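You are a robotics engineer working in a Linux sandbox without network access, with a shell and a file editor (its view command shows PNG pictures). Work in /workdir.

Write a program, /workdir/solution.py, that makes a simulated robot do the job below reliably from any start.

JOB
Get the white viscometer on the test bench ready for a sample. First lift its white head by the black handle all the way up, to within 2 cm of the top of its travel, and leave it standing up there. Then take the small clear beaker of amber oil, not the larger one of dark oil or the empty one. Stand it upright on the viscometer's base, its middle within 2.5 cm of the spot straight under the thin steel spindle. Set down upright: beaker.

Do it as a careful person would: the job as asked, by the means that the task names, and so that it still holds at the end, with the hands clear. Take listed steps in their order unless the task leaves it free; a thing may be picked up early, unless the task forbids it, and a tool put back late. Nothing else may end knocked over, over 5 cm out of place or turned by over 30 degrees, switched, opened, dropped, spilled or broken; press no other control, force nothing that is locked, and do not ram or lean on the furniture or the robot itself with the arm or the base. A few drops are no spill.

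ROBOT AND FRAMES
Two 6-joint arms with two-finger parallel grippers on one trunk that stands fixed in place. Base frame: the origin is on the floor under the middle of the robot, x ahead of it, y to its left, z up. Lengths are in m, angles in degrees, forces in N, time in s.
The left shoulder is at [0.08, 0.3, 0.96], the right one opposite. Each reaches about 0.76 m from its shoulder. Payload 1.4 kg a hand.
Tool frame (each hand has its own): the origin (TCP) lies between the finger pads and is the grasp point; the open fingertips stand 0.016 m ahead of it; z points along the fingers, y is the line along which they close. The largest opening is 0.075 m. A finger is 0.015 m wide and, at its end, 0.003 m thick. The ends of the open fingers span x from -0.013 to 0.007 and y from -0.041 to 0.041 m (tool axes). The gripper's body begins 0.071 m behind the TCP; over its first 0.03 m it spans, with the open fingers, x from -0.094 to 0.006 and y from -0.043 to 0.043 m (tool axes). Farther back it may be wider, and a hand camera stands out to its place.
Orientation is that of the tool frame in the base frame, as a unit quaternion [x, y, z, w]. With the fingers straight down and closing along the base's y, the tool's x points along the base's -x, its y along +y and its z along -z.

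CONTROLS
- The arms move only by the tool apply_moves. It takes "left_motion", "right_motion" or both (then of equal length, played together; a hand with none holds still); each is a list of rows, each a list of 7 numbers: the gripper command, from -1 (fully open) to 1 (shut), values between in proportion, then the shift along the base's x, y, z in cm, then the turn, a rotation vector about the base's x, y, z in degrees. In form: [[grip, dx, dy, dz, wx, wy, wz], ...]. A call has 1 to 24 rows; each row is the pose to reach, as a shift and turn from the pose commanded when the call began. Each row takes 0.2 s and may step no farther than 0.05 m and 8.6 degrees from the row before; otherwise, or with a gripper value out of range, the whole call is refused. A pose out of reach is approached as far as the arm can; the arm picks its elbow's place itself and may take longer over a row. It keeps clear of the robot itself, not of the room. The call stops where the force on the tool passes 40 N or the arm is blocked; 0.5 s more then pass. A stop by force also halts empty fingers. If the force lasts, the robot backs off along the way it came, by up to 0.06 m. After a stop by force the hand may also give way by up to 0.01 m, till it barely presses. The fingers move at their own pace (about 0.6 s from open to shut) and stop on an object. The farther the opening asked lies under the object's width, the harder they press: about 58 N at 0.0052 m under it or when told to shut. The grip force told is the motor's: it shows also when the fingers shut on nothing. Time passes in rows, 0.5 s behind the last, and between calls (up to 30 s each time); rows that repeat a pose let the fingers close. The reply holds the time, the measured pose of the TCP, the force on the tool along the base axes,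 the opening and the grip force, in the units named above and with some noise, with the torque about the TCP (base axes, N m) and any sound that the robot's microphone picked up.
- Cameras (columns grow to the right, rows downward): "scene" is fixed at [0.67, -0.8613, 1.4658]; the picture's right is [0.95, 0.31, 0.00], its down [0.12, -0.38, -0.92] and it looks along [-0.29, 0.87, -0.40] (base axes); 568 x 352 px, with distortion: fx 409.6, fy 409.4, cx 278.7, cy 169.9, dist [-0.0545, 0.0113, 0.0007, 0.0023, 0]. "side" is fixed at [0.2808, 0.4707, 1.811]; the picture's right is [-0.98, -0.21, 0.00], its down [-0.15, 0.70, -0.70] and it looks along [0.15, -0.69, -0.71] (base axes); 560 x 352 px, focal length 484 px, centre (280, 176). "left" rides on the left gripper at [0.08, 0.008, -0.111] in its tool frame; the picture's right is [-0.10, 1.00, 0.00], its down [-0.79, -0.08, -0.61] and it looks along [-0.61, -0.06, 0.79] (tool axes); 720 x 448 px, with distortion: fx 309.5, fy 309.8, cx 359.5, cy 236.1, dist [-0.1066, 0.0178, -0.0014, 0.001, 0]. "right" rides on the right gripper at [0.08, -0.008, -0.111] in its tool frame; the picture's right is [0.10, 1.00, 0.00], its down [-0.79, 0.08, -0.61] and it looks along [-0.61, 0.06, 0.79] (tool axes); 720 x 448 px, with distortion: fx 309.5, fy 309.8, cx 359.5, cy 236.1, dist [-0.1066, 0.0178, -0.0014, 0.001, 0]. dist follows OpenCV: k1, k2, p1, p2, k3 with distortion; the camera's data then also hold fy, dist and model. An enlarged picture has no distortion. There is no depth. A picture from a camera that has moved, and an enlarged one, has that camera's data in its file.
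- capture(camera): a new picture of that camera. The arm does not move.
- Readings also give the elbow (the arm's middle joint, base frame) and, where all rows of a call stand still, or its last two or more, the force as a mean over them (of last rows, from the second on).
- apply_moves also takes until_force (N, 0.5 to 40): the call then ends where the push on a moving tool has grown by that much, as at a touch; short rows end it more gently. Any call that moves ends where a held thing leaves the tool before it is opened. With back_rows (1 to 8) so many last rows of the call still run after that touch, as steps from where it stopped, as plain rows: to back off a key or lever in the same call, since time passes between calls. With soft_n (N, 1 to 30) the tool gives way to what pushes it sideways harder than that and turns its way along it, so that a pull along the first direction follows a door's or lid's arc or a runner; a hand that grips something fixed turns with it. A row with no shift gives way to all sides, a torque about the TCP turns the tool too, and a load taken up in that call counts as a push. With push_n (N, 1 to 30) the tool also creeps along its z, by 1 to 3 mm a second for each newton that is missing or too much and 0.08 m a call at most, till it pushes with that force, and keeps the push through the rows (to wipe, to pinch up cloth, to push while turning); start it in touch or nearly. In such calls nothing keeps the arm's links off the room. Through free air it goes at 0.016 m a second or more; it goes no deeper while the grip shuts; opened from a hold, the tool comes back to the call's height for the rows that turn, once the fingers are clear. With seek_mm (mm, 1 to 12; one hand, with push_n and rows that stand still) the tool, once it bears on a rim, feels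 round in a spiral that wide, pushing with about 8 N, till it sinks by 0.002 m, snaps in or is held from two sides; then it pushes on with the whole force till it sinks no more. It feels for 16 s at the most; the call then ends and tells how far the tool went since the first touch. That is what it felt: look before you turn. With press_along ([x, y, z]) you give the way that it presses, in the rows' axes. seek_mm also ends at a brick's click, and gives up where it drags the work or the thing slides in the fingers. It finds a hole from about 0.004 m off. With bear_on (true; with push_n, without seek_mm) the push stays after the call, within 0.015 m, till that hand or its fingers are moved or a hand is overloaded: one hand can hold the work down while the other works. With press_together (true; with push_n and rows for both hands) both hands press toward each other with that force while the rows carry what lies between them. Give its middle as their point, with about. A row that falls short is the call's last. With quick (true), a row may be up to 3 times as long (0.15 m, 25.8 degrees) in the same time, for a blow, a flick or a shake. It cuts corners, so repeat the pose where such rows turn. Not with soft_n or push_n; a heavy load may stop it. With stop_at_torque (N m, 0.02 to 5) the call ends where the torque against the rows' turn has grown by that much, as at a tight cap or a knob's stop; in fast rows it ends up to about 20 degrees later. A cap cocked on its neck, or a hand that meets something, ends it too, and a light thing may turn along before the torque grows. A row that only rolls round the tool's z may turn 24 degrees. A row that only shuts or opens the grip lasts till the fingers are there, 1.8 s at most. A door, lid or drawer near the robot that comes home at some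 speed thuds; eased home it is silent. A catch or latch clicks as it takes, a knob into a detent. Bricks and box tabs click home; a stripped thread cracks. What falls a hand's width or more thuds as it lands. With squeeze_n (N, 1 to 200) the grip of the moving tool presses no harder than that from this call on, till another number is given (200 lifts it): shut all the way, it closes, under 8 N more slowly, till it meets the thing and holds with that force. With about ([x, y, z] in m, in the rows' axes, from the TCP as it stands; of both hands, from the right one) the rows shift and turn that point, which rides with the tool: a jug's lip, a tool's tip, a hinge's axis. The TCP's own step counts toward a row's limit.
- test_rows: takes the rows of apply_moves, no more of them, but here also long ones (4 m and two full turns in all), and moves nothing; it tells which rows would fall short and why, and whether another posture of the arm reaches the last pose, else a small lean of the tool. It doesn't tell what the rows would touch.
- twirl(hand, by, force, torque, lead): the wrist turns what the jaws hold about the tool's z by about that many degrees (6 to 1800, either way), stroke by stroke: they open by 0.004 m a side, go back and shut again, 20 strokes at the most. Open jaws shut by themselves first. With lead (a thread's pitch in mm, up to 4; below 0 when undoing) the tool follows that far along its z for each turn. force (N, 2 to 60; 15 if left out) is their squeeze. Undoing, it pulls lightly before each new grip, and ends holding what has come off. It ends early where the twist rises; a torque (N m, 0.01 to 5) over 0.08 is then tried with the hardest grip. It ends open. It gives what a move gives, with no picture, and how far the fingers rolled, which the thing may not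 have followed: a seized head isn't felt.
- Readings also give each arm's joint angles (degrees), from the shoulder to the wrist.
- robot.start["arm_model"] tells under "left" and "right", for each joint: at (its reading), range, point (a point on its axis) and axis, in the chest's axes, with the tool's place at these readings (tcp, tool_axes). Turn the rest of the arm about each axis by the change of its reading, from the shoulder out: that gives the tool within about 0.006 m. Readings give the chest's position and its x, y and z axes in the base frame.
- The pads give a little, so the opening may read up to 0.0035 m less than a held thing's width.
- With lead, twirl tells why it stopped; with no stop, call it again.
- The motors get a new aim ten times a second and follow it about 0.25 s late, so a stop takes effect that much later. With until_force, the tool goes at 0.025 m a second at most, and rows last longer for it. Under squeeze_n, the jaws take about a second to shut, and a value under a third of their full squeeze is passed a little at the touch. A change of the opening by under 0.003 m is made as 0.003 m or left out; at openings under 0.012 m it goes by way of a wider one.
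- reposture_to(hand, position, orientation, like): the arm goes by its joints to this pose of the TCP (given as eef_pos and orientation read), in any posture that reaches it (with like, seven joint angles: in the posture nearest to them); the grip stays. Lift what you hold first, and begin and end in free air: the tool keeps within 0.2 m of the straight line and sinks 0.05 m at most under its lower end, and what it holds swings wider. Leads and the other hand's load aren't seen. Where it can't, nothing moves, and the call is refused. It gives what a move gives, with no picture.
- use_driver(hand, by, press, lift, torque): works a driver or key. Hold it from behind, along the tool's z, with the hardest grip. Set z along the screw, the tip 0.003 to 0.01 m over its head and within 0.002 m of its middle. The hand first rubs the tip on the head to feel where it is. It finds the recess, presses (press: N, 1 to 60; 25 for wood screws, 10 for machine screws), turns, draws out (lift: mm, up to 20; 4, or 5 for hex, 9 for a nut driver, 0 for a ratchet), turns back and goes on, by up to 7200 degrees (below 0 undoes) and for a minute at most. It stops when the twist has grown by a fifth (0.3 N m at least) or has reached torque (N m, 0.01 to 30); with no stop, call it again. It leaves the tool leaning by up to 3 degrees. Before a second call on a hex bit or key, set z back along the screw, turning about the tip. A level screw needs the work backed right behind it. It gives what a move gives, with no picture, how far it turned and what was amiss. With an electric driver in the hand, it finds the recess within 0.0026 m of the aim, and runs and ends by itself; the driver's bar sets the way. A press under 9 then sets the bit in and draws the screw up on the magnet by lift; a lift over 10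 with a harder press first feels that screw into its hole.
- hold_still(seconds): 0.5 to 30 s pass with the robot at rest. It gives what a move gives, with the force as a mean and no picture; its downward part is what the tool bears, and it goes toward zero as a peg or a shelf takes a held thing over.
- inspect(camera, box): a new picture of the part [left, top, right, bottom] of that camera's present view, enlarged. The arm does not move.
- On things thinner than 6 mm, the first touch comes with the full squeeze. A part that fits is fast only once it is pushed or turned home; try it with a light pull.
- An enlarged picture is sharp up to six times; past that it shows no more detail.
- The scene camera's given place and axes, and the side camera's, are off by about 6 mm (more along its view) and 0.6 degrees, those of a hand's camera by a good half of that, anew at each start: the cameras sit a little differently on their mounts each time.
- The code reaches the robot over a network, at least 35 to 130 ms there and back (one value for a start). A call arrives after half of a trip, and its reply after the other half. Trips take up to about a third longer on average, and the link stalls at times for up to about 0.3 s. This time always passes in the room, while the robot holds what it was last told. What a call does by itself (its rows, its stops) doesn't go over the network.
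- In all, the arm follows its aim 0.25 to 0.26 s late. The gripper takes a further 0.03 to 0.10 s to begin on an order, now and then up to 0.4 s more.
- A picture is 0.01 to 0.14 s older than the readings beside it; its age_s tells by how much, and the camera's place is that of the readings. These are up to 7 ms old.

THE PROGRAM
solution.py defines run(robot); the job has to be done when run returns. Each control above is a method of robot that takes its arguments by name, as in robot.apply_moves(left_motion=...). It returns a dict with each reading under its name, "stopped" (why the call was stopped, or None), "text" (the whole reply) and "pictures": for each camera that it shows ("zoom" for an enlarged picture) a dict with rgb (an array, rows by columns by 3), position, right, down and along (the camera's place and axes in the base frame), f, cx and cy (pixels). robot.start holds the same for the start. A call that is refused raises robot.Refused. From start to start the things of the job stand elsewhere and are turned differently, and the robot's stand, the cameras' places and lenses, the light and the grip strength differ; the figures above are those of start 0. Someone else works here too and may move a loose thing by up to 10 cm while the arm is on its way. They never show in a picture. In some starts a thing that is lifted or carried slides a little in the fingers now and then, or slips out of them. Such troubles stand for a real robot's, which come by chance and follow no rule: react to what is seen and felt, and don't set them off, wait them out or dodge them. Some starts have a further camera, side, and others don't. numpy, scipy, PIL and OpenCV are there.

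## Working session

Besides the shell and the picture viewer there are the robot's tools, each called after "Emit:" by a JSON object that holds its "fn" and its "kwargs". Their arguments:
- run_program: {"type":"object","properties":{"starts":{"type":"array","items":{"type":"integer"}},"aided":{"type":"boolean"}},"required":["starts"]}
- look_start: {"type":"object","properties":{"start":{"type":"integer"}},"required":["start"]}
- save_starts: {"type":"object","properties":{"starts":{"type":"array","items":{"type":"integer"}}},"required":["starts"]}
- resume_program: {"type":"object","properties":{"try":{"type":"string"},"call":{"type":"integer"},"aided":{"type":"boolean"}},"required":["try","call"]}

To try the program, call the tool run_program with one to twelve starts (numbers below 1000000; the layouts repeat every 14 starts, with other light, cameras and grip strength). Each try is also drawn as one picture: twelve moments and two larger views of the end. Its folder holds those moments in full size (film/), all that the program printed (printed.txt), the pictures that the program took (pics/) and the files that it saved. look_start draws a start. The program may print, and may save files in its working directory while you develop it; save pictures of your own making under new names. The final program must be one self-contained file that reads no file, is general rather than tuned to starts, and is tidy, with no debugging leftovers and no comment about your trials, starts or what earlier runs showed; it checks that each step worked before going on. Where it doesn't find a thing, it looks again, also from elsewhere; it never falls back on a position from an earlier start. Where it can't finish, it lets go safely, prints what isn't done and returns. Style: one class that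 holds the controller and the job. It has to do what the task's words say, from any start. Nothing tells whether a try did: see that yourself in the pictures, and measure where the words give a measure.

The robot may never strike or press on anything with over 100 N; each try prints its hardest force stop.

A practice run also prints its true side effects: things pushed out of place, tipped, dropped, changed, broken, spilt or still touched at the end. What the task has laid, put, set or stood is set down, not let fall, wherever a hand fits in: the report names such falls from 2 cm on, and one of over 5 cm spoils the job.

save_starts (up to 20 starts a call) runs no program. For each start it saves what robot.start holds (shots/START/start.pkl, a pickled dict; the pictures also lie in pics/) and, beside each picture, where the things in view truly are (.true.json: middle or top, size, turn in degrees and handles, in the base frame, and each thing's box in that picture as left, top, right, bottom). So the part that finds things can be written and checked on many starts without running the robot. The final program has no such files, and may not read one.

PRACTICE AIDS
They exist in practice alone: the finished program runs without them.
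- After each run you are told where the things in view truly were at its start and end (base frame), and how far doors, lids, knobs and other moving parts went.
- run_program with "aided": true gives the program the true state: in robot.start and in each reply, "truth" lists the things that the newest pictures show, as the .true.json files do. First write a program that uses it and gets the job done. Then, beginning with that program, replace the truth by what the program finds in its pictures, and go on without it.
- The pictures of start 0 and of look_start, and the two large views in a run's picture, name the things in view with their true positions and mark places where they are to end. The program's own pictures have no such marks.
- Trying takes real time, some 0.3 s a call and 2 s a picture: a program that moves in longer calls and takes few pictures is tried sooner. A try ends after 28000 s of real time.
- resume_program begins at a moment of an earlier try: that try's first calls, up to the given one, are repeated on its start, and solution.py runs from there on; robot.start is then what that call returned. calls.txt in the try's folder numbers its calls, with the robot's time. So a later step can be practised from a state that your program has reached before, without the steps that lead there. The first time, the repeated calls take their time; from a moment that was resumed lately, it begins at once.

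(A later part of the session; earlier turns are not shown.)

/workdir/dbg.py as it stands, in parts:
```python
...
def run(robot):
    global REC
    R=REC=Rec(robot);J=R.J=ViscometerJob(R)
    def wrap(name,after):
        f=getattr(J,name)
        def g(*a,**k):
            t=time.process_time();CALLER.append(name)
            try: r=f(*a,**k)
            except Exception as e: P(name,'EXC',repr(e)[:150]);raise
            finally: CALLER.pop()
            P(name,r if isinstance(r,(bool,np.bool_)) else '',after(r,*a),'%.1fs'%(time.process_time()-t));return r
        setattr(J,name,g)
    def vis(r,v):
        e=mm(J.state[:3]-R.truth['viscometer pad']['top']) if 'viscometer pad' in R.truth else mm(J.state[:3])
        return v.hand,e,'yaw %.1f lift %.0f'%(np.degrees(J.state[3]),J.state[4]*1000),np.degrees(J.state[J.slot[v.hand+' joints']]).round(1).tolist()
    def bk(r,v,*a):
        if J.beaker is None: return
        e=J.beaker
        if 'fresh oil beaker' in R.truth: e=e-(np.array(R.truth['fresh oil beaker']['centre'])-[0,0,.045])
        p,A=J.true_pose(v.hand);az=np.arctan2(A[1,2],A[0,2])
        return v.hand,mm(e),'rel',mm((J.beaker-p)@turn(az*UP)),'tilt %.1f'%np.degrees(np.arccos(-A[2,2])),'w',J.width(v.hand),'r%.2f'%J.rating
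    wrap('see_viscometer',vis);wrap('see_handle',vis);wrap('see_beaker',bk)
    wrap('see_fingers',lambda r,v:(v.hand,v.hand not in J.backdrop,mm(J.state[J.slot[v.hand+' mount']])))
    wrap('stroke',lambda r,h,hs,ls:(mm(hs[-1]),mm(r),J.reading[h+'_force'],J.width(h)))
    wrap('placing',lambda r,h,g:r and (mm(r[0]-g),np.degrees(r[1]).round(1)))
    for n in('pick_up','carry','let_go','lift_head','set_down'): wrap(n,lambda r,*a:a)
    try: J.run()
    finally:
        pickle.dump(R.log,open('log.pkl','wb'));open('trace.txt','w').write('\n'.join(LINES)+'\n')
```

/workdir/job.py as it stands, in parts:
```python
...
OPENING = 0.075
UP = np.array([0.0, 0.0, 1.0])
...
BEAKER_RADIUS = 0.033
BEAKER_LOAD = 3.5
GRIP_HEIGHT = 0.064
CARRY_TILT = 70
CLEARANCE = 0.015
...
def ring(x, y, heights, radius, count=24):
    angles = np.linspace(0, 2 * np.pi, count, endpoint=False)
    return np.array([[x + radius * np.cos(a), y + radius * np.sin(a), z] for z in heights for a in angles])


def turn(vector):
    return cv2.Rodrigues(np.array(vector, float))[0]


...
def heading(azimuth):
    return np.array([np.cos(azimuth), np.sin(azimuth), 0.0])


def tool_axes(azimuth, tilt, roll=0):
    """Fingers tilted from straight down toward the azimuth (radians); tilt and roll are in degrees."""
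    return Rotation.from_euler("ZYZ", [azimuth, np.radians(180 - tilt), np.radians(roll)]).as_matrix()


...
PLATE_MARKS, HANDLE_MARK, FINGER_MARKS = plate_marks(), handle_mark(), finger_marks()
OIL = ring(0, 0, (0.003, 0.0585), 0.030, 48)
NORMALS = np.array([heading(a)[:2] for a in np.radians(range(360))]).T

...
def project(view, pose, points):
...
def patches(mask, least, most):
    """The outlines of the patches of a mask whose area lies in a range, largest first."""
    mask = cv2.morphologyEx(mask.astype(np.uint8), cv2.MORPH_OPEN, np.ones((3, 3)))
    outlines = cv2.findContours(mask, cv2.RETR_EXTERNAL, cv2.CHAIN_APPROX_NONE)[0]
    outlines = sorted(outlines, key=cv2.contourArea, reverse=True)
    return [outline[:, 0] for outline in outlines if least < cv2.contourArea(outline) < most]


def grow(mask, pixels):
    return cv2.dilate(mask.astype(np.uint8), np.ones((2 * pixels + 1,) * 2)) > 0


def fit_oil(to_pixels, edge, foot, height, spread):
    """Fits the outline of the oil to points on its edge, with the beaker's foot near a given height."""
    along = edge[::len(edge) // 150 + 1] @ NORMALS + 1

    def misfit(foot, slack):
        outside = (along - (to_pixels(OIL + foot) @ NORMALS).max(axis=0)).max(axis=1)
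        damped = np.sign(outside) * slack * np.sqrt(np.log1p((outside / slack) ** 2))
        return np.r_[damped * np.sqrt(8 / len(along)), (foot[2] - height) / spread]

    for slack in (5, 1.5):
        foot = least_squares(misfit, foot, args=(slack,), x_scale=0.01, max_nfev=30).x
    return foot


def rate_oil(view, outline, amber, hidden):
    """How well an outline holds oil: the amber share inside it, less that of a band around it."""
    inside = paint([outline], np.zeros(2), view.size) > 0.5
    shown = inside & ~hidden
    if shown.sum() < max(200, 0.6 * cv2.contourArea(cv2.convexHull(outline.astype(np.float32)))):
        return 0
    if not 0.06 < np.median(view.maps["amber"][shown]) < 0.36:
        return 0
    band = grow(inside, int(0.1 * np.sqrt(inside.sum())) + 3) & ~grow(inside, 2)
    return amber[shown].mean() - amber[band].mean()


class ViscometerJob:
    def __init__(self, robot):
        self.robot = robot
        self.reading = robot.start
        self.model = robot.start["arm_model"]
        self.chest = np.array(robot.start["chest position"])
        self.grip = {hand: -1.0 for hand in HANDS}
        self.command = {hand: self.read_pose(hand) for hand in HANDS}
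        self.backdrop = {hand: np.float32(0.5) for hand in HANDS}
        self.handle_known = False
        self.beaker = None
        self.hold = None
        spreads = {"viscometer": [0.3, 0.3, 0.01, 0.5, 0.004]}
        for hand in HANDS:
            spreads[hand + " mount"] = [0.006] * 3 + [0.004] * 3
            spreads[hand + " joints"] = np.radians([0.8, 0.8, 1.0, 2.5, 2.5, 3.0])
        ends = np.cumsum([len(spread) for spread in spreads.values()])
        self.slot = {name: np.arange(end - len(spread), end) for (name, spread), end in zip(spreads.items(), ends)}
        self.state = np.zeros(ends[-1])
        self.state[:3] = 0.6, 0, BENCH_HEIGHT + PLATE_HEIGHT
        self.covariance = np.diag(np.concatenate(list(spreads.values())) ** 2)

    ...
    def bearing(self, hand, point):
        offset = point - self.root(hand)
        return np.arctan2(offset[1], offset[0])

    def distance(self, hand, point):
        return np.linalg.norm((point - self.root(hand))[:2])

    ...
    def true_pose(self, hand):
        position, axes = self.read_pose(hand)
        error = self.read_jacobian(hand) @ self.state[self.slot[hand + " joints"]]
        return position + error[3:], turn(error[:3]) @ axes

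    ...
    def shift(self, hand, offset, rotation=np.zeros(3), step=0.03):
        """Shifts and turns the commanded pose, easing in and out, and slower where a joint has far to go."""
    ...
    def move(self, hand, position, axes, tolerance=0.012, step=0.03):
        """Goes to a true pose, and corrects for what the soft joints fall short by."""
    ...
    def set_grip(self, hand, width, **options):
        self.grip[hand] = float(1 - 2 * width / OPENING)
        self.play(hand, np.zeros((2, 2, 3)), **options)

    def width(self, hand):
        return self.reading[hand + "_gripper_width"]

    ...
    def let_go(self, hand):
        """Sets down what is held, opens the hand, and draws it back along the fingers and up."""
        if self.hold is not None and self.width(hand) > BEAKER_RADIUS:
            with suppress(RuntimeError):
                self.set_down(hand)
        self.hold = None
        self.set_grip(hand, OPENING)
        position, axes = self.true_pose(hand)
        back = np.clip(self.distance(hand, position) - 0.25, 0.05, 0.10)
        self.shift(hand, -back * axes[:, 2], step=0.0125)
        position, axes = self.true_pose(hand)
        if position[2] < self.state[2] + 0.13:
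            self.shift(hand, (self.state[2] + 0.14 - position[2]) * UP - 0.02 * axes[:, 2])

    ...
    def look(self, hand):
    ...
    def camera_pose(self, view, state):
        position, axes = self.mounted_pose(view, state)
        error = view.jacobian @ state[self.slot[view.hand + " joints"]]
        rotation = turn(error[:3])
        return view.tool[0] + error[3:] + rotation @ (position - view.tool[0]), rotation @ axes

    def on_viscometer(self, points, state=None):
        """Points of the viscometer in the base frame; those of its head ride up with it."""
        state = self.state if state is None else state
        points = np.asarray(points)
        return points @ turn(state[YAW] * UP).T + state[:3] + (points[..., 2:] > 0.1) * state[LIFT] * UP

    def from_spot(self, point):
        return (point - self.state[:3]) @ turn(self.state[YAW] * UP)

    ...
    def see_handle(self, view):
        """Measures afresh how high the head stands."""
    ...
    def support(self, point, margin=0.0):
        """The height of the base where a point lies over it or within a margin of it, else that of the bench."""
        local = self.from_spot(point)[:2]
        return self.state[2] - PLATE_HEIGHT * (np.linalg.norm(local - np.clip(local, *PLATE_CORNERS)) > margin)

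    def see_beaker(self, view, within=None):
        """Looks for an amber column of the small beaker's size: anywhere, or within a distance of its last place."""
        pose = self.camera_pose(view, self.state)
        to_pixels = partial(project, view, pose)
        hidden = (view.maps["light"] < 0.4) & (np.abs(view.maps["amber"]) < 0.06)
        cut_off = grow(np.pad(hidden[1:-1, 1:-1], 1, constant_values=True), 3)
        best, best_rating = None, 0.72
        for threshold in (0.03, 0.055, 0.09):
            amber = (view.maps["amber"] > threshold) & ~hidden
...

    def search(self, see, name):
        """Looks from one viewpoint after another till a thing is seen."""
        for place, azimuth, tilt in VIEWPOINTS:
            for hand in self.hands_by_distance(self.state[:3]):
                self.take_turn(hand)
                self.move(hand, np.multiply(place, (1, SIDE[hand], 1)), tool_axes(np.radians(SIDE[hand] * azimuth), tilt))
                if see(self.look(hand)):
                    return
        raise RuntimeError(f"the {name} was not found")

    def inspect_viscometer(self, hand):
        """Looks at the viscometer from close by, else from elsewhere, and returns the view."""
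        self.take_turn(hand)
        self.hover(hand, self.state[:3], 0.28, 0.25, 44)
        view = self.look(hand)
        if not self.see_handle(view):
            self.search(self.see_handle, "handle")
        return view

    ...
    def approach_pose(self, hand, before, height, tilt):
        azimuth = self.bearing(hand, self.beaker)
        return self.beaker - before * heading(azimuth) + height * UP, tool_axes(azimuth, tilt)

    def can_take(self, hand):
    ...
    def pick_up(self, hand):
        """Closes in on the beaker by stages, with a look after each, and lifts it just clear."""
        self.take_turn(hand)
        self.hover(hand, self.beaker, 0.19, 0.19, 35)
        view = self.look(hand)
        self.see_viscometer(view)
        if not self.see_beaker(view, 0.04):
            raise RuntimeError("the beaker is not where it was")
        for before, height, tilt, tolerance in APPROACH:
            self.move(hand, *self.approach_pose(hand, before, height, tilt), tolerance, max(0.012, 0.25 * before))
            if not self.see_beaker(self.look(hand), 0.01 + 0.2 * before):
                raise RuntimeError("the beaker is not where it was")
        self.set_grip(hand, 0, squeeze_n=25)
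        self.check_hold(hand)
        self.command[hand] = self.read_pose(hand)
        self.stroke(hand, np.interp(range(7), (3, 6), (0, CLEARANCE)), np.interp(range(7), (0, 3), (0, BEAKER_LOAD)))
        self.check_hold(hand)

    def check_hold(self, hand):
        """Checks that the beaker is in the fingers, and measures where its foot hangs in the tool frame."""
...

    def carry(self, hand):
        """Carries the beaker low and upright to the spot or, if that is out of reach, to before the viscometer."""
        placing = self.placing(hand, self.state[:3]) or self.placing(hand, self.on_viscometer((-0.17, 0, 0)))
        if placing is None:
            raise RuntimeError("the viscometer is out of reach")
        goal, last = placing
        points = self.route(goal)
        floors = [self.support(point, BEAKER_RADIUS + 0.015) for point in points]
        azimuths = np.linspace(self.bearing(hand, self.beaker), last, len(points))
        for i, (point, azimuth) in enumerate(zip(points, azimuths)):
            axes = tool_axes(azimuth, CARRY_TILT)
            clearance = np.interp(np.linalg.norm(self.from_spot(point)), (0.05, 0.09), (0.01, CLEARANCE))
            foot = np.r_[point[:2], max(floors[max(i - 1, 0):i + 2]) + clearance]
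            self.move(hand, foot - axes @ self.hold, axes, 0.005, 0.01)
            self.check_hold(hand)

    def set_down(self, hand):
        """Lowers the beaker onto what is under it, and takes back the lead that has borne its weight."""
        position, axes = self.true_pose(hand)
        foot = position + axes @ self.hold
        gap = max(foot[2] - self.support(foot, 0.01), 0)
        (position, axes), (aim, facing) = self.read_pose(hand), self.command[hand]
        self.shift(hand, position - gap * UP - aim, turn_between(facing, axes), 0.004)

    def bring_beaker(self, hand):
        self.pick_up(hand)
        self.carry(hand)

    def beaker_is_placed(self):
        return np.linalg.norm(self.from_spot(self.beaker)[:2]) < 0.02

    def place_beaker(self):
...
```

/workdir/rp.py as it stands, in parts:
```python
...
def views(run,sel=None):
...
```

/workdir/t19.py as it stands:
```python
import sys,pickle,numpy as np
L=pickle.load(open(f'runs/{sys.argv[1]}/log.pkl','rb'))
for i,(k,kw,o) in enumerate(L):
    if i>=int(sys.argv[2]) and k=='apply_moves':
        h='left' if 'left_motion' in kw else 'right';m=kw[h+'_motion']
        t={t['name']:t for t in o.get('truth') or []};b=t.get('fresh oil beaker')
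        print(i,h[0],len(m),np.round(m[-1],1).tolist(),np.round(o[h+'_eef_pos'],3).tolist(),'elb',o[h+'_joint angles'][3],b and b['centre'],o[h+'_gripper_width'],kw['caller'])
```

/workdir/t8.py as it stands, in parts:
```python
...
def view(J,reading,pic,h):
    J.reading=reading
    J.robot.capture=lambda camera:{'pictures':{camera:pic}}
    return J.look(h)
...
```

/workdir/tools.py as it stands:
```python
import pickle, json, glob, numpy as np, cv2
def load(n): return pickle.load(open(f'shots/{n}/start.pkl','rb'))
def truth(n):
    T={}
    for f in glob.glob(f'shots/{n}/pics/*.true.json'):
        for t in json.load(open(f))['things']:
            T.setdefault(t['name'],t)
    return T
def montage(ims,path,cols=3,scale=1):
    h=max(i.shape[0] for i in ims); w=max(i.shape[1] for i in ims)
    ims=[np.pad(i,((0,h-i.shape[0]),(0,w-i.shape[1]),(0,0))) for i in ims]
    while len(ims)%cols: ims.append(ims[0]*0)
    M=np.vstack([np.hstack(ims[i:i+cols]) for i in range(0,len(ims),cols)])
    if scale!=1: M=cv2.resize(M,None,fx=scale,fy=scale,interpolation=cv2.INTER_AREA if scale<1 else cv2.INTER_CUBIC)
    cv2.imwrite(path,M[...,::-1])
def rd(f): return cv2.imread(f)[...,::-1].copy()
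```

```bash
cd /workdir; python3 - <<'E'
s=open('job.py').read()
def rep(a,b):
    global s
    assert s.count(a)==1,(s.count(a),a)
    s=s.replace(a,b)
rep("OIL = ring(0, 0, (0.003, 0.0585), 0.030, 48)\n","OIL_BOTTOM, OIL_MIDDLE = ring(0, 0, (0.003,), 0.030, 48), 0.031 * UP\n")
rep("BEAKER_LOAD = 3.5\n","BEAKER_LOAD = 3.5\nOIL_LEVEL = 0.0585\n")
a=s.index("def fit_oil(");b=s.index("def rate_oil(")
s=s[:a]+'''def oil_shape(foot, lean=np.zeros(3)):
    """Points round the oil's bottom and round its surface, which stays level in a leaning beaker."""
    bottom, axis = OIL_BOTTOM @ turn(lean).T, turn(lean)[:, 2]
    return foot + np.vstack([bottom, bottom + np.outer(OIL_LEVEL - bottom[:, 2] / axis[2], axis)])


def fit_oil(to_pixels, edge, foot, height, spread, leeway=0.001):
    """The beaker's foot and lean that fit points on the oil's edge, with its lowest point near a given height."""
    along = edge[::len(edge) // 150 + 1] @ NORMALS + 1

    def misfit(pose, slack):
        outline = to_pixels(oil_shape(pose[:3], np.r_[pose[3:], 0]))
        outside = (along - (outline @ NORMALS).max(axis=0)).max(axis=1)
        damped = np.sign(outside) * slack * np.sqrt(np.log1p((outside / slack) ** 2))
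        lowest = pose[2] - BEAKER_RADIUS * np.linalg.norm(pose[3:])
        return np.r_[damped * np.sqrt(8 / len(along)), (lowest - height) / spread, pose[3:] / leeway]

    pose = np.r_[foot, 0, 0]
    for slack in (5, 1.5):
        pose = least_squares(misfit, pose, args=(slack,), x_scale=[0.01] * 3 + [leeway] * 2, max_nfev=30).x
    return pose[:3], np.r_[pose[3:], 0]


'''+s[b:]
rep("        self.beaker = None\n","        self.beaker = None\n        self.lean = np.zeros(3)\n")
a=s.index("    def see_beaker(");b=s.index("    def search(")
s=s[:a]+'''    def beaker_guesses(self, view, near):
        """For each amber patch in view: its edge, where the beaker's foot would be, and a rating for outlines."""
        position, axes = self.camera_pose(view, self.state)
        hidden = (view.maps["light"] < 0.4) & (np.abs(view.maps["amber"]) < 0.06)
        cut_off = grow(np.pad(hidden[1:-1, 1:-1], 1, constant_values=True), 3)
        expected = tuple(project(view, (position, axes), self.beaker + OIL_MIDDLE)) if near else None
        for threshold in (0.03, 0.055, 0.09):
            amber = (view.maps["amber"] > threshold) & ~hidden
            for outline in patches(amber, 200, 1.5e5)[:10]:
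                edge = outline[~cut_off[outline[:, 1], outline[:, 0]]]
                ray = axes @ np.r_[(outline.mean(axis=0) - view.centre) / view.focal, 1]
                foot = position + ray * view.focal[0] * np.sqrt(0.0036 / cv2.contourArea(outline)) - OIL_MIDDLE
                if near and cv2.pointPolygonTest(outline, expected, False) > 0:
                    foot = self.beaker
                if len(edge) >= 30 and abs(foot[2] - self.state[2]) < 0.2:
                    yield edge, foot, partial(rate_oil, view, amber, hidden)

    def see_beaker(self, view, within=None):
        """Looks for an amber column of the small beaker's size: anywhere, or within a distance of its last place."""
        pose = self.camera_pose(view, self.state)
        to_pixels = partial(project, view, pose)
        finds = []
        for edge, foot, rate in self.beaker_guesses(view, within):
            for _ in range(2 if self.hold is None else 1):
                floor = (self.support(foot), 0.003) if self.hold is None else (self.beaker[2], 0.02)
                foot = fit_oil(to_pixels, edge, foot, *floor)[0]
            if np.linalg.norm(foot - self.beaker) < within if within else abs(foot[2] - self.support(foot)) < 0.015:
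                finds.append((rate(to_pixels(oil_shape(foot))), edge, foot, floor))
        rating, edge, foot, floor = max(finds, key=lambda find: find[0], default=(0, None, None, None))
        self.rating = rating
        if rating < 0.72:
            return False
        self.beaker, self.lean = foot, np.zeros(3)
        if np.linalg.norm(foot - pose[0]) < 0.23:
            foot, lean = fit_oil(to_pixels, edge, foot, *floor, leeway=0.3)
            if np.linalg.norm(lean) > np.radians(12):
                self.beaker, self.lean = foot, lean
        return True

'''+s[b:]
rep("def rate_oil(view, outline, amber, hidden):","def rate_oil(view, amber, hidden, outline):")
rep("""        if not self.see_handle(view):
            self.search""","""        if not self.see_handle(view):
            self.covariance[:4, :4] += np.diag([0.05, 0.05, 0.005, 0.1]) ** 2
            self.search""")
rep("""        return self.beaker - before * heading(azimuth) + height * UP, tool_axes(azimuth, tilt)
""","""        grip = self.beaker + turn(self.lean) @ UP * GRIP_HEIGHT
        return grip - before * heading(azimuth) + (height - GRIP_HEIGHT) * UP, tool_axes(azimuth, tilt)
""")
rep("""            foot = np.r_[point[:2], max(floors[max(i - 1, 0):i + 2]) + clearance]
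            self.move(hand, foot - axes @ self.hold, axes, 0.005, 0.01)
            self.check_hold(hand)
""","""            self.carry_to(hand, point, max(floors[max(i - 1, 0):i + 2]) + clearance, tool_axes(azimuth, CARRY_TILT))
""")
rep("""            axes = tool_axes(azimuth, CARRY_TILT)
            clearance""","""            clearance""")
rep("""    def carry(self, hand):""",'''    def overhang(self):
        """How far the beaker's lowest point lies under the middle of its foot."""
        return BEAKER_RADIUS * np.linalg.norm(self.lean)

    def carry_to(self, hand, point, height, axes):
        self.move(hand, np.r_[point[:2], height + self.overhang()] - axes @ self.hold, axes, 0.005, 0.01)
        self.check_hold(hand)

    def stand_up(self, hand):
        """Takes a leaning beaker to the open bench before the viscometer and turns it upright there."""
        x, y, _ = self.from_spot(self.beaker)
        point = self.on_viscometer((min(x, -0.15), y, 0))
        self.carry_to(hand, point, self.beaker[2], self.true_pose(hand)[1])
        self.carry_to(hand, point, self.support(point) + CLEARANCE, turn(-self.lean) @ self.true_pose(hand)[1])

    def carry(self, hand):''')
rep("gap = max(foot[2] - self.support(foot, 0.01), 0)","gap = max(foot[2] - self.overhang() - self.support(foot, 0.01), 0)")
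rep("""        self.pick_up(hand)
        self.carry(hand)
""","""        self.pick_up(hand)
        if self.lean.any():
            self.stand_up(hand)
        else:
            self.carry(hand)
""")
a=s.index("        self.set_grip(hand, OPENING)\n");b=s.index("    # Sight")
s=s[:a]+'''        with suppress(RuntimeError):
            self.set_grip(hand, OPENING)
        with suppress(RuntimeError):
            position, axes = self.true_pose(hand)
            self.shift(hand, -np.clip(self.distance(hand, position) - 0.25, 0.05, 0.10) * axes[:, 2], step=0.0125)
        position, axes = self.true_pose(hand)
        if position[2] < self.state[2] + 0.13:
            self.shift(hand, (self.state[2] + 0.14 - position[2]) * UP - 0.02 * axes[:, 2])

'''+s[b:]
open('job.py','w').write(s)
d=open('dbg.py').read()
d=d.replace("'r%.2f'%J.rating","'r%.2f'%J.rating,'lean %.0f'%np.degrees(np.linalg.norm(J.lean))").replace("for n in('pick_up',","for n in('pick_up','stand_up',")
open('dbg.py','w').write(d)
E
cat job.py dbg.py > solution.py; sed -n 1,30p t17.py
```

```text
import sys,time
from rp import *
for run in sys.argv[1:]:
  for i,J,v,tr,kw in views(run):
    J.state=v.after.copy();t=time.time()
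    if i<6: continue
    foot=np.array(tr['fresh oil beaker']['centre'])-[0,0,.045] if 'fresh oil beaker' in tr else None
    held=abs(J.width(v.hand)-.066)<.004
    low=v.tool[0][2]<1.01
    if low and foot is not None: J.beaker=foot+[.004,.003,0]
    if held: J.hold=np.zeros(3)
    else: J.hold=None
    ok=J.see_beaker(v,.03 if low else None)
    print(run,i,'held' if held else 'low' if low else 'high',ok,'%.2f'%J.rating,(np.round((J.beaker-foot)*1000).astype(int) if foot is not None else J.beaker) if ok else foot is not None,'%.1fs'%(time.time()-t))
```

Emit:
{"fn": "run_program", "kwargs": {"starts": [108], "aided": true}}

```text
start 108: the program ran to its end; ended at 102 s after 62 calls; force stops 0; side effects: none; picture: runs/014_start108/film.png
truly, at the start (base frame, m): viscometer head middle [0.773, -0.05, 1.05], slid to 0.105 (shut 0.0, open 0.105); fresh oil beaker middle [0.617, -0.05, 0.905], turned 89.0 degrees; viscometer pad top [0.74, -0.05, 0.876], turned 90.0 degrees; empty beaker middle [0.587, -0.23, 0.905], turned -90.0 degrees; particle counter door middle [0.641, -0.428, 1.004], turned to 0.0 degrees (shut 0.0, open 110.0); switches drawer middle [0.68, -0.255, 0.682], slid to 0.0 (shut 0.0, open 0.384); bench scale tare button middle [0.754, 0.295, 0.879], slid to -0.0 (shut 0.0, open 0.002); spring cartridge middle [0.56, 0.62, 0.887], turned -90.0 degrees; viscometer button middle [0.71, -0.115, 0.884], slid to -0.0 (shut 0.0, open 0.005); viscometer spindle middle [0.74, -0.05, 0.919], turned to 0.0 degrees (shut 0.0, open 360.0); aluminium test block middle [0.618, -0.607, 0.676], turned -85.0 degrees; bench scale middle [0.84, 0.35, 0.869], turned -90.0 degrees
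truly, at the end (base frame, m): viscometer head middle [0.773, -0.05, 1.155], slid to 0.0 (shut 0.0, open 0.105); fresh oil beaker middle [0.739, -0.048, 0.921], turned 77.0 degrees; viscometer pad top [0.74, -0.05, 0.876], turned 90.0 degrees; empty beaker middle [0.587, -0.23, 0.905], turned -90.0 degrees; particle counter door middle [0.641, -0.428, 1.004], turned to 0.0 degrees (shut 0.0, open 110.0)
truly, parts that move: viscometer head slides from 0 (shut) to 105 (open) mm: 105 at the start, 0 to 105 on the way, 0 at the end; particle counter door turns from 0 (shut) to 110 (open) degrees: 0 at the start, 0 to 0 on the way, 0 at the end; switches drawer slides from 0 (shut) to 384 (open) mm: 0 at the start, 0 to 0 on the way, 0 at the end; bench scale tare button slides from 0 (shut) to 2 (open) mm: -0 at the start, -0 to -0 on the way, -0 at the end; viscometer button slides from 0 (shut) to 5 (open) mm: -0 at the start, -0 to -0 on the way, -0 at the end; viscometer spindle turns from 0 (shut) to 360 (open) degrees: 0 at the start, 0 to 0 on the way, 0 at the end; sipper probe slides from 0 (shut) to 155 (open) mm: 0 at the start, 0 to 0 on the way, 0 at the end
Done: the head is up and the beaker is under the spindle.
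```

Emit:
{"fn": "resume_program", "kwargs": {"try": "013_start108", "call": 51, "aided": true}}

```text
start 108: the program ran to its end; ended at 269 s after 136 calls; force stops 0; side effects: none; picture: runs/015_start108/film.png
truly, at the start (base frame, m): viscometer head middle [0.773, -0.05, 1.05], slid to 0.105 (shut 0.0, open 0.105); fresh oil beaker middle [0.617, -0.05, 0.905], turned 89.0 degrees; viscometer pad top [0.74, -0.05, 0.876], turned 90.0 degrees; empty beaker middle [0.587, -0.23, 0.905], turned -90.0 degrees; particle counter door middle [0.641, -0.428, 1.004], turned to 0.0 degrees (shut 0.0, open 110.0); switches drawer middle [0.68, -0.255, 0.682], slid to 0.0 (shut 0.0, open 0.384); bench scale tare button middle [0.754, 0.295, 0.879], slid to -0.0 (shut 0.0, open 0.002); spring cartridge middle [0.56, 0.62, 0.887], turned -90.0 degrees; viscometer button middle [0.71, -0.115, 0.884], slid to -0.0 (shut 0.0, open 0.005); viscometer spindle middle [0.74, -0.05, 0.919], turned to 0.0 degrees (shut 0.0, open 360.0); aluminium test block middle [0.618, -0.607, 0.676], turned -85.0 degrees; bench scale middle [0.84, 0.35, 0.869], turned -90.0 degrees
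truly, at the end (base frame, m): viscometer head middle [0.773, -0.05, 1.155], slid to 0.0 (shut 0.0, open 0.105); fresh oil beaker middle [0.616, -0.046, 0.912], turned 62.0 degrees; viscometer pad top [0.74, -0.05, 0.876], turned 90.0 degrees; empty beaker middle [0.587, -0.23, 0.905], turned -90.0 degrees; viscometer spindle middle [0.74, -0.05, 1.024], turned to 0.0 degrees (shut 0.0, open 360.0); viscometer button middle [0.71, -0.115, 0.884], slid to -0.0 (shut 0.0, open 0.005); particle counter door middle [0.641, -0.428, 1.004], turned to 0.0 degrees (shut 0.0, open 110.0); sipper probe middle [0.74, -0.425, 1.17], slid to 0.0 (shut 0.0, open 0.155)
truly, parts that move: viscometer head slides from 0 (shut) to 105 (open) mm: 105 at the start, 0 to 105 on the way, 0 at the end; particle counter door turns from 0 (shut) to 110 (open) degrees: 0 at the start, 0 to 0 on the way, 0 at the end; switches drawer slides from 0 (shut) to 384 (open) mm: 0 at the start, 0 to 0 on the way, 0 at the end; bench scale tare button slides from 0 (shut) to 2 (open) mm: -0 at the start, -0 to -0 on the way, -0 at the end; viscometer button slides from 0 (shut) to 5 (open) mm: -0 at the start, -0 to -0 on the way, -0 at the end; viscometer spindle turns from 0 (shut) to 360 (open) degrees: 0 at the start, 0 to 0 on the way, 0 at the end; sipper probe slides from 0 (shut) to 155 (open) mm: 0 at the start, 0 to 0 on the way, 0 at the end
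Letting go to try again: the beaker is not where it was.
Letting go to try again: the beaker is not where it was.
Letting go to try again: the beaker is not where it was.
Letting go to try again: the beaker is not where it was.
Letting go to try again: the beaker is not where it was.
Letting go to try again: the beaker is not where it was.
Letting go to try again: the beaker is not where it was.
Letting go to try again: the beaker is not where it was.
Stopped: the beaker does not get to the spot.
Not done: stand the beaker under the spindle.
```

```bash
cd /workdir; grep -v "see_fingers  ('.*False" runs/015_start108/trace.txt | cut -c1-150 | head -30
```

```text
1   ! None ['left hand out of reach, approached as far as the arm can: row 4 (row 4: joint 4 at its end (1 is at the shoulder); short by 0.002 m and 7
2   ! None ['left hand out of reach, approached as far as the arm can: row 2 (row 2: joint 4 at its end (1 is at the shoulder); short by 0.004 m and 7
3   ! None ['left hand out of reach, approached as far as the arm can: row 2 (row 2: joint 4 at its end (1 is at the shoulder); short by 0.005 m and 7
4   ! None ['left hand out of reach, approached as far as the arm can: row 1 (row 1: joint 4 at its end (1 is at the shoulder); short by 0.003 m and 5
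5   ! None ['right hand out of reach, approached as far as the arm can: row 5 (row 5: joint 4 at its end (1 is at the shoulder); short by 0.002 m and 
6   ! None ['right hand out of reach, approached as far as the arm can: row 2 (row 2: joint 4 at its end (1 is at the shoulder); short by 0.002 m and 
7   ! None ['right hand out of reach, approached as far as the arm can: row 2 (row 2: joint 4 at its end (1 is at the shoulder); short by 0.002 m and 
8   ! None ['right hand out of reach, approached as far as the arm can: row 2 (row 2: joint 4 at its end (1 is at the shoulder); short by 0.003 m and 
11 see_viscometer False ('left', [-140, 50, 0], 'yaw 0.0 lift 0', [0.0, 0.0, 0.0, 0.0, 0.0, 0.0]) 1.0s
14 see_fingers  ('right', True, [0, -1, 2, -2, -1, 7]) 0.0s
14 see_viscometer False ('right', [-140, 50, 0], 'yaw 0.0 lift 0', [0.0, 0.0, 0.0, 0.0, 0.0, 0.0]) 1.2s
17 see_fingers  ('left', True, [0, 1, -4, 2, -1, 5]) 0.0s
17 see_viscometer True ('left', [8, 15, 0], 'yaw 0.9 lift 0', [0.0, -0.1, -0.1, -0.5, 2.6, -2.7]) 0.7s
20 see_viscometer True ('right', [-4, -9, -2], 'yaw -1.6 lift 0', [-0.2, 0.4, 0.3, 2.7, 1.7, 1.7]) 0.1s
20 see_handle True ('right', [-3, -10, -2], 'yaw -1.5 lift 105', [-0.0, 0.5, 0.3, 2.7, 2.1, 1.5]) 0.2s
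22 see_beaker True ('right', [11, -4, -9], 'rel', [356, -69, -262], 'tilt 34.7', 'w', 0.0751, 'r0.91', 'lean 0') 1.4s
24 see_viscometer True ('right', [-4, -10, -4], 'yaw -1.4 lift 106', [-0.1, 0.5, 0.1, 3.0, 1.6, 1.3]) 0.1s
24 see_beaker True ('right', [8, 0, -11], 'rel', [194, -7, -203], 'tilt 34.3', 'w', 0.0751, 'r0.89', 'lean 0') 1.1s
26 see_beaker True ('right', [2, -2, -4], 'rel', [110, 1, -124], 'tilt 60.5', 'w', 0.0751, 'r0.92', 'lean 0') 1.3s
28 see_beaker True ('right', [10, -2, 5], 'rel', [81, -1, -65], 'tilt 70.1', 'w', 0.0751, 'r0.89', 'lean 26') 0.9s
30 see_beaker False ('right', [10, -2, 5], 'rel', [62, -7, -58], 'tilt 70.0', 'w', 0.0751, 'r0.00', 'lean 26') 0.8s
30 pick_up EXC RuntimeError('the beaker is not where it was')
33 let_go  ('right',) 0.0s
35 see_viscometer True ('right', [-4, -11, -4], 'yaw -1.4 lift 106', [-0.1, 0.5, 0.1, 3.2, 1.5, 1.4]) 0.1s
35 see_handle True ('right', [-4, -11, -4], 'yaw -1.3 lift 106', [-0.1, 0.5, 0.1, 3.2, 1.6, 1.1]) 0.2s
35 see_beaker True ('right', [6, 0, -12], 'rel', [181, 50, -275], 'tilt 44.9', 'w', 0.0751, 'r0.85', 'lean 0') 0.9s
37 see_viscometer True ('right', [-4, -12, -4], 'yaw -1.6 lift 107', [-0.1, 0.3, 0.1, 3.5, 2.1, 1.5]) 0.1s
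37 see_beaker True ('right', [6, -2, -11], 'rel', [193, 6, -210], 'tilt 35.2', 'w', 0.0751, 'r0.89', 'lean 0') 1.1s
39 see_beaker True ('right', [0, -3, -4], 'rel', [107, 2, -119], 'tilt 59.7', 'w', 0.0751, 'r0.92', 'lean 0') 1.3s
41 see_beaker True ('right', [10, -5, 5], 'rel', [82, -6, -65], 'tilt 69.7', 'w', 0.0751, 'r0.89', 'lean 26') 0.9s
```

```bash
cd /workdir; cat > t22.py <<'E'
import sys,time
from rp import *
import job
data=[]
for run in ['013_start108','013_start101','013_start103','013_start105','013_start109','013_start100']:
    L=pickle.load(open(f'runs/{run}/log.pkl','rb'))
    tr={int(l.split()[0]) for l in open(f'runs/{run}/trace.txt') if ' see_beaker True' in l}
    for i,J,v,T,kw in views(run,set(sorted(tr)[3:9])|({58,63,67,71} if '108' in run else set())):
        t=T.get('fresh oil beaker')
        J.state=v.after
        J.beaker=np.array(t['centre'])-[0,0,.045]+(J.state[:3]-np.array([x for x in L[0][2]['truth'] if x['name']=='viscometer pad'][0]['top']))
        J.hold=0 if J.width(v.hand)<.07 else None
        got=[];real=job.fit_oil
        def spy(*a,**k):
            if k: got.append(a)
            return real(*a,**k)
        job.fit_oil=spy;ok=J.see_beaker(v,.04);job.fit_oil=real
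        if got: data.append((got[0],t['tilt'],J.bearing(v.hand,J.beaker)))
print(len(data))
import job
for r,z0,z1 in [(.03,.003,.0585),(.03,.003,.056),(.03,.003,.061),(.029,.003,.0585),(.031,.003,.0585),(.03,.005,.0585),(.03,.001,.0585)]:
    job.OIL_BOTTOM=ring(0,0,(z0,),r,48);job.OIL_LEVEL=z1-z0+.003
    res=[]
    for a,tilt,az in data:
        f,l=job.fit_oil(*a,leeway=.3);l=np.degrees(l@turn(az*UP));res.append((tilt,l[1],l[0],*( (f-a[2])@turn(az*UP)*1000)))
    res=np.array(res);u=res[:,0]<3
    print(r,z0,z1,res[u].mean(0).round(1),res[u].std(0).round(1),res[~u,:2].round().tolist())
E
python3 t22.py
```

```text
39
0.03 0.003 0.0585 [ 0.1 -3.6  0.3  4.6  0.2  0.6] [0.4 1.2 0.4 1.7 0.3 0.2] [[18.0, -18.0], [18.0, -20.0], [21.0, -20.0], [15.0, -17.0]]
0.03 0.003 0.056 [ 0.1 -7.4  0.1  5.   0.1  2.4] [0.4 1.4 0.5 1.7 0.3 0.4] [[18.0, -24.0], [18.0, -23.0], [21.0, -26.0], [15.0, -23.0]]
0.03 0.003 0.061 [ 0.1 -0.   0.2  4.2  0.1 -1.1] [0.4 1.2 0.6 1.9 0.3 0.2] [[18.0, -12.0], [18.0, -17.0], [21.0, -18.0], [15.0, -12.0]]
0.029 0.003 0.0585 [ 0.1 -0.8  0.3 -0.7  0.1  0.2] [0.4 1.1 0.5 1.6 0.2 0.2] [[18.0, -15.0], [18.0, -15.0], [21.0, -19.0], [15.0, -18.0]]
0.031 0.003 0.0585 [ 0.1 -6.1  0.2  9.7  0.2  1. ] [0.4 1.3 0.4 1.9 0.5 0.3] [[18.0, -23.0], [18.0, -24.0], [21.0, -24.0], [15.0, -22.0]]
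0.03 0.005 0.0585 [ 0.1 -9.6  0.3  5.3  0.2  1.5] [0.4 1.4 0.7 1.7 0.4 0.4] [[18.0, -25.0], [18.0, -25.0], [21.0, -26.0], [15.0, -25.0]]
0.03 0.001 0.0585 [ 0.1  2.   0.2  3.8  0.1 -0. ] [0.4 1.5 0.8 2.3 0.3 0.3] [[18.0, -11.0], [18.0, -11.0], [21.0, -15.0], [15.0, -10.0]]
```

```bash
cd /workdir; python3 - <<'E'
s=open('job.py').read()
def rep(a,b):
    global s
    assert s.count(a)==1,(s.count(a),a)
    s=s.replace(a,b)
rep("ring(0, 0, (0.003,), 0.030, 48)","ring(0, 0, (0.003,), 0.0293, 48)")
rep("""    def beaker_guesses(self, view, near):""","""    def beaker_guesses(self, view, last):""")
rep("""        expected = tuple(project(view, (position, axes), self.beaker + OIL_MIDDLE)) if near else None
""","")
rep("""                if near and cv2.pointPolygonTest(outline, expected, False) > 0:
                    foot = self.beaker
""","""                if last is not None:
                    expected = project(view, (position, axes), last + OIL_MIDDLE)
                    foot = last if cv2.pointPolygonTest(outline, tuple(expected), False) > 0 else foot
""")
rep("""        finds = []
        for edge, foot, rate in self.beaker_guesses(view, within):""","""        last = self.beaker + turn(self.lean) @ OIL_MIDDLE - OIL_MIDDLE - self.overhang() * UP if within else None
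        finds = []
        for edge, foot, rate in self.beaker_guesses(view, last):""")
rep("else (self.beaker[2], 0.02)","else (last[2], 0.02)")
rep("if np.linalg.norm(foot - self.beaker) < within if","if np.linalg.norm(foot - last) < within if")
rep("> np.radians(12)","> np.radians(10)")
rep("self.see_beaker(self.look(hand), 0.01 + 0.2 * before)","self.see_beaker(self.look(hand), 0.014 + 0.2 * before)")
open('job.py','w').write(s)
E
cat job.py dbg.py > solution.py
```

```text
(no output)
```

Emit:
{"fn": "resume_program", "kwargs": {"try": "013_start108", "call": 51, "aided": true}}

```text
start 108: the program ran to its end; ended at 201 s after 86 calls; force stops 0; side effects: none; picture: runs/016_start108/film.png
truly, at the start (base frame, m): viscometer head middle [0.773, -0.05, 1.05], slid to 0.105 (shut 0.0, open 0.105); fresh oil beaker middle [0.617, -0.05, 0.905], turned 89.0 degrees; viscometer pad top [0.74, -0.05, 0.876], turned 90.0 degrees; empty beaker middle [0.587, -0.23, 0.905], turned -90.0 degrees; particle counter door middle [0.641, -0.428, 1.004], turned to 0.0 degrees (shut 0.0, open 110.0); switches drawer middle [0.68, -0.255, 0.682], slid to 0.0 (shut 0.0, open 0.384); bench scale tare button middle [0.754, 0.295, 0.879], slid to -0.0 (shut 0.0, open 0.002); spring cartridge middle [0.56, 0.62, 0.887], turned -90.0 degrees; viscometer button middle [0.71, -0.115, 0.884], slid to -0.0 (shut 0.0, open 0.005); viscometer spindle middle [0.74, -0.05, 0.919], turned to 0.0 degrees (shut 0.0, open 360.0); aluminium test block middle [0.618, -0.607, 0.676], turned -85.0 degrees; bench scale middle [0.84, 0.35, 0.869], turned -90.0 degrees
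truly, at the end (base frame, m): viscometer head middle [0.773, -0.05, 1.155], slid to 0.0 (shut 0.0, open 0.105); fresh oil beaker middle [0.747, -0.052, 0.921], turned 42.0 degrees; viscometer pad top [0.74, -0.05, 0.876], turned 90.0 degrees; empty beaker middle [0.587, -0.23, 0.905], turned -90.0 degrees; particle counter door middle [0.641, -0.428, 1.004], turned to 0.0 degrees (shut 0.0, open 110.0)
truly, parts that move: viscometer head slides from 0 (shut) to 105 (open) mm: 105 at the start, 0 to 105 on the way, 0 at the end; particle counter door turns from 0 (shut) to 110 (open) degrees: 0 at the start, 0 to 0 on the way, 0 at the end; switches drawer slides from 0 (shut) to 384 (open) mm: 0 at the start, 0 to 0 on the way, 0 at the end; bench scale tare button slides from 0 (shut) to 2 (open) mm: -0 at the start, -0 to -0 on the way, -0 at the end; viscometer button slides from 0 (shut) to 5 (open) mm: -0 at the start, -0 to -0 on the way, -0 at the end; viscometer spindle turns from 0 (shut) to 360 (open) degrees: 0 at the start, 0 to 0 on the way, 0 at the end; sipper probe slides from 0 (shut) to 155 (open) mm: 0 at the start, 0 to 0 on the way, 0 at the end
Done: the head is up and the beaker is under the spindle.
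```

```bash
cd /workdir; grep -v "see_fingers  ('.*False" runs/016_start108/trace.txt | cut -c1-130 | sed -n '16,60p'; python3 t19.py 016_start108 27 | cut -c1-125| head -20
```

```text
22 see_beaker True ('right', [11, -5, -9], 'rel', [356, -72, -261], 'tilt 34.7', 'w', 0.0751, 'r0.93', 'lean 0') 1.3s
24 see_viscometer True ('right', [-4, -11, -4], 'yaw -1.5 lift 106', [-0.1, 0.5, 0.1, 3.0, 1.6, 1.3]) 0.1s
24 see_beaker True ('right', [8, -1, -11], 'rel', [195, -5, -203], 'tilt 34.3', 'w', 0.0751, 'r0.90', 'lean 0') 1.1s
27 see_beaker True ('right', [-1, -3, -4], 'rel', [110, 2, -118], 'tilt 60.1', 'w', 0.0751, 'r0.91', 'lean 0') 1.2s
29 see_beaker True ('right', [5, -3, 3], 'rel', [79, -3, -69], 'tilt 69.5', 'w', 0.0751, 'r0.90', 'lean 21') 0.9s
33 see_beaker True ('right', [6, -2, 3], 'rel', [57, -7, -61], 'tilt 70.1', 'w', 0.0751, 'r0.89', 'lean 23') 0.9s
36 see_beaker True ('right', [6, -2, 2], 'rel', [21, -9, -61], 'tilt 69.9', 'w', 0.0751, 'r0.89', 'lean 21') 1.0s
38 see_beaker True ('right', [4, -3, 1], 'rel', [18, -9, -61], 'tilt 70.2', 'w', 0.0696, 'r0.90', 'lean 19') 0.9s
39 stroke  (15, 9, [2.1, 0.2, -2.1], 0.0664) 0.0s
40 see_beaker True ('right', [-1, 0, 3], 'rel', [13, -2, -66], 'tilt 70.5', 'w', 0.0664, 'r0.92', 'lean 13') 0.5s
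40 pick_up  ('right',) 7.3s
43 see_beaker True ('right', [0, 1, 2], 'rel', [14, -1, -66], 'tilt 70.7', 'w', 0.0664, 'r0.93', 'lean 13') 0.5s
46 see_beaker True ('right', [-8, -4, -1], 'rel', [0, 0, -67], 'tilt 58.0', 'w', 0.0664, 'r0.95', 'lean 0') 0.5s
46 stand_up  ('right',) 1.1s
47 set_down  ('right',) 0.0s
50 let_go  ('right',) 0.0s
52 see_viscometer True ('right', [-4, -11, -4], 'yaw -1.5 lift 106', [-0.1, 0.5, 0.1, 3.1, 1.7, 1.5]) 0.1s
52 see_handle True ('right', [-4, -11, -4], 'yaw -1.4 lift 106', [0.1, 0.5, 0.1, 3.1, 1.9, 1.2]) 0.2s
52 see_beaker True ('right', [-3, -6, -4], 'rel', [149, 61, -271], 'tilt 45.0', 'w', 0.0751, 'r0.97', 'lean 0') 0.9s
54 see_viscometer True ('right', [-4, -12, -4], 'yaw -1.6 lift 107', [0.0, 0.4, 0.1, 3.3, 2.2, 1.6]) 0.1s
54 see_beaker True ('right', [-7, -9, -3], 'rel', [186, 7, -203], 'tilt 34.0', 'w', 0.0751, 'r0.96', 'lean 0') 1.0s
57 see_beaker True ('right', [-10, -6, -2], 'rel', [118, 3, -122], 'tilt 59.9', 'w', 0.0751, 'r0.96', 'lean 0') 1.6s
59 see_beaker True ('right', [-12, -5, -1], 'rel', [71, 1, -73], 'tilt 69.9', 'w', 0.0751, 'r0.97', 'lean 0') 0.9s
62 see_beaker True ('right', [-13, -5, -1], 'rel', [33, 0, -66], 'tilt 70.0', 'w', 0.0751, 'r0.98', 'lean 0') 0.9s
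65 see_beaker True ('right', [-13, -3, 0], 'rel', [0, 1, -63], 'tilt 69.8', 'w', 0.0751, 'r0.98', 'lean 0') 0.7s
67 see_beaker True ('right', [-13, -4, -1], 'rel', [0, 0, -62], 'tilt 69.7', 'w', 0.0664, 'r0.98', 'lean 0') 0.7s
68 stroke  (15, 10, [0.4, 0.6, -5.7], 0.0664) 0.0s
69 see_beaker True ('right', [-12, -5, 2], 'rel', [0, -1, -62], 'tilt 70.4', 'w', 0.0664, 'r0.98', 'lean 0') 0.5s
69 pick_up  ('right',) 6.9s
69 placing  ([-4, -1, 0], np.float64(11.0)) 0.0s
71 see_beaker True ('right', [-12, -5, 2], 'rel', [0, 0, -63], 'tilt 70.4', 'w', 0.0664, 'r0.98', 'lean 0') 0.5s
75 see_beaker True ('right', [-12, -7, 1], 'rel', [-2, -1, -63], 'tilt 70.0', 'w', 0.0653, 'r0.97', 'lean 0') 0.5s
77 see_beaker True ('right', [-12, -8, 0], 'rel', [-2, -1, -63], 'tilt 70.0', 'w', 0.0653, 'r0.97', 'lean 0') 0.3s
79 see_beaker True ('right', [-8, -8, 1], 'rel', [0, -1, -63], 'tilt 69.8', 'w', 0.0653, 'r0.95', 'lean 0') 0.4s
79 carry  ('right',) 2.1s
80 set_down  ('right',) 0.0s
83 let_go  ('right',) 0.0s
85 see_viscometer True ('right', [-4, -12, -4], 'yaw -1.6 lift 106', [0.1, 0.5, 0.2, 3.1, 2.1, 1.4]) 0.1s
85 see_handle True ('right', [-4, -12, -4], 'yaw -1.6 lift 106', [0.1, 0.5, 0.2, 3.1, 2.2, 1.4]) 0.2s
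85 see_beaker True ('right', [-7, -14, -3], 'rel', [277, -6, -258], 'tilt 44.7', 'w', 0.0751, 'r0.95', 'lean 0') 0.8s
28 r 4 [-1.0, 3.1, 1.6, -4.3, 3.9, -9.1, 0.4] [0.552, -0.072, 0.956] elb 116.2 [0.616, -0.046, 0.912] 0.0751 ['pick_up']
30 r 3 [-1.0, 1.8, 1.5, -0.7, 0.1, -0.5, -0.3] [0.568, -0.061, 0.945] elb 112.3 [0.616, -0.046, 0.912] 0.0751 ['pick_up']
31 r 1 [-1.0, 0.2, 0.3, 0.3, 0.2, -0.1, 0.0] [0.57, -0.059, 0.947] elb 111.3 [0.616, -0.046, 0.912] 0.0751 ['pick_up']
32 r 1 [-1.0, 0.0, 0.1, 0.2, 0.1, 0.2, -0.0] [0.572, -0.058, 0.948] elb 110.9 [0.616, -0.046, 0.912] 0.0751 ['pick_up']
34 r 4 [-1.0, 3.1, 1.6, -0.2, 0.0, 0.2, 0.1] [0.603, -0.041, 0.95] elb 100.1 [0.616, -0.046, 0.912] 0.0751 ['pick_up']
35 r 1 [-1.0, -0.0, -0.1, -0.3, -0.1, 0.1, -0.2] [0.603, -0.041, 0.948] elb 100.1 [0.616, -0.046, 0.912] 0.0751 ['pick_up']
37 r 2 [1.0, 0.0, 0.0, 0.0, 0.0, 0.0, 0.0] [0.603, -0.041, 0.948] elb 100.1 [0.616, -0.046, 0.913] 0.0696 ['pick_up']
39 r 6 [1.0, 0.9, 0.4, 5.3, 2.7, -5.6, 0.0] [0.605, -0.04, 0.957] elb 99.3 [0.615, -0.044, 0.916] 0.0664 ['stroke']
41 r 3 [1.0, -2.7, 0.1, 0.7, 0.2, 0.1, 0.1] [0.58, -0.039, 0.97] elb 104.8 [0.59, -0.042, 0.928] 0.0664 ['stand_up']
42 r 1 [1.0, -0.2, -0.0, -0.5, 0.2, 0.2, -0.2] [0.578, -0.039, 0.966] elb 105.7 [0.588, -0.042, 0.925] 0.0664 ['stand_up']
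44 r 9 [1.0, 1.6, 0.4, -0.5, -4.1, 12.2, 0.1] [0.591, -0.032, 0.975] elb 87.8 [0.594, -0.036, 0.937] 0.0664 ['stand_up']
45 r 2 [1.0, 0.2, -0.2, -1.2, -0.7, 1.4, 0.1] [0.593, -0.035, 0.965] elb 86.6 [0.595, -0.038, 0.927] 0.0664 ['stand_up']
47 r 12 [1.0, -0.9, -0.2, -4.7, -1.6, 3.4, 0.1] [0.592, -0.032, 0.942] elb 89.4 [0.595, -0.038, 0.905] 0.0664 ['set_down']
48 r 2 [-1.0, 0.0, 0.0, 0.0, 0.0, 0.0, 0.0] [0.592, -0.032, 0.94] elb 89.4 [0.595, -0.038, 0.905] 0.0751 ['let_go']
49 r 8 [-1.0, -7.7, -3.6, 5.3, 0.0, 0.0, 0.0] [0.518, -0.067, 0.984] elb 107.4 [0.595, -0.038, 0.905] 0.0751 ['let_go']
50 r 2 [-1.0, -1.5, -0.7, 5.4, 0.0, 0.0, 0.0] [0.5, -0.077, 1.032] elb 103.2 [0.595, -0.038, 0.905] 0.0751 ['let_go']
51 r 6 [-1.0, -2.0, -7.0, 10.1, -6.3, 11.0, -4.2] [0.479, -0.144, 1.14] elb 66.4 [0.595, -0.038, 0.905] 0.0751 []
53 r 3 [-1.0, -4.9, 2.7, -6.9, -3.8, 9.2, 6.4] [0.431, -0.121, 1.069] elb 81.4 [0.595, -0.038, 0.905] 0.0751 ['pick_up']
55 r 6 [-1.0, 5.6, 3.1, -7.3, 11.2, -23.4, 0.9] [0.486, -0.09, 1.006] elb 117.8 [0.595, -0.038, 0.905] 0.0751 ['pick_up']
56 r 1 [-1.0, -0.0, 0.0, -0.8, -0.3, 0.8, -0.1] [0.486, -0.09, 0.995] elb 118.5 [0.595, -0.038, 0.905] 0.0751 ['pick_up']
```

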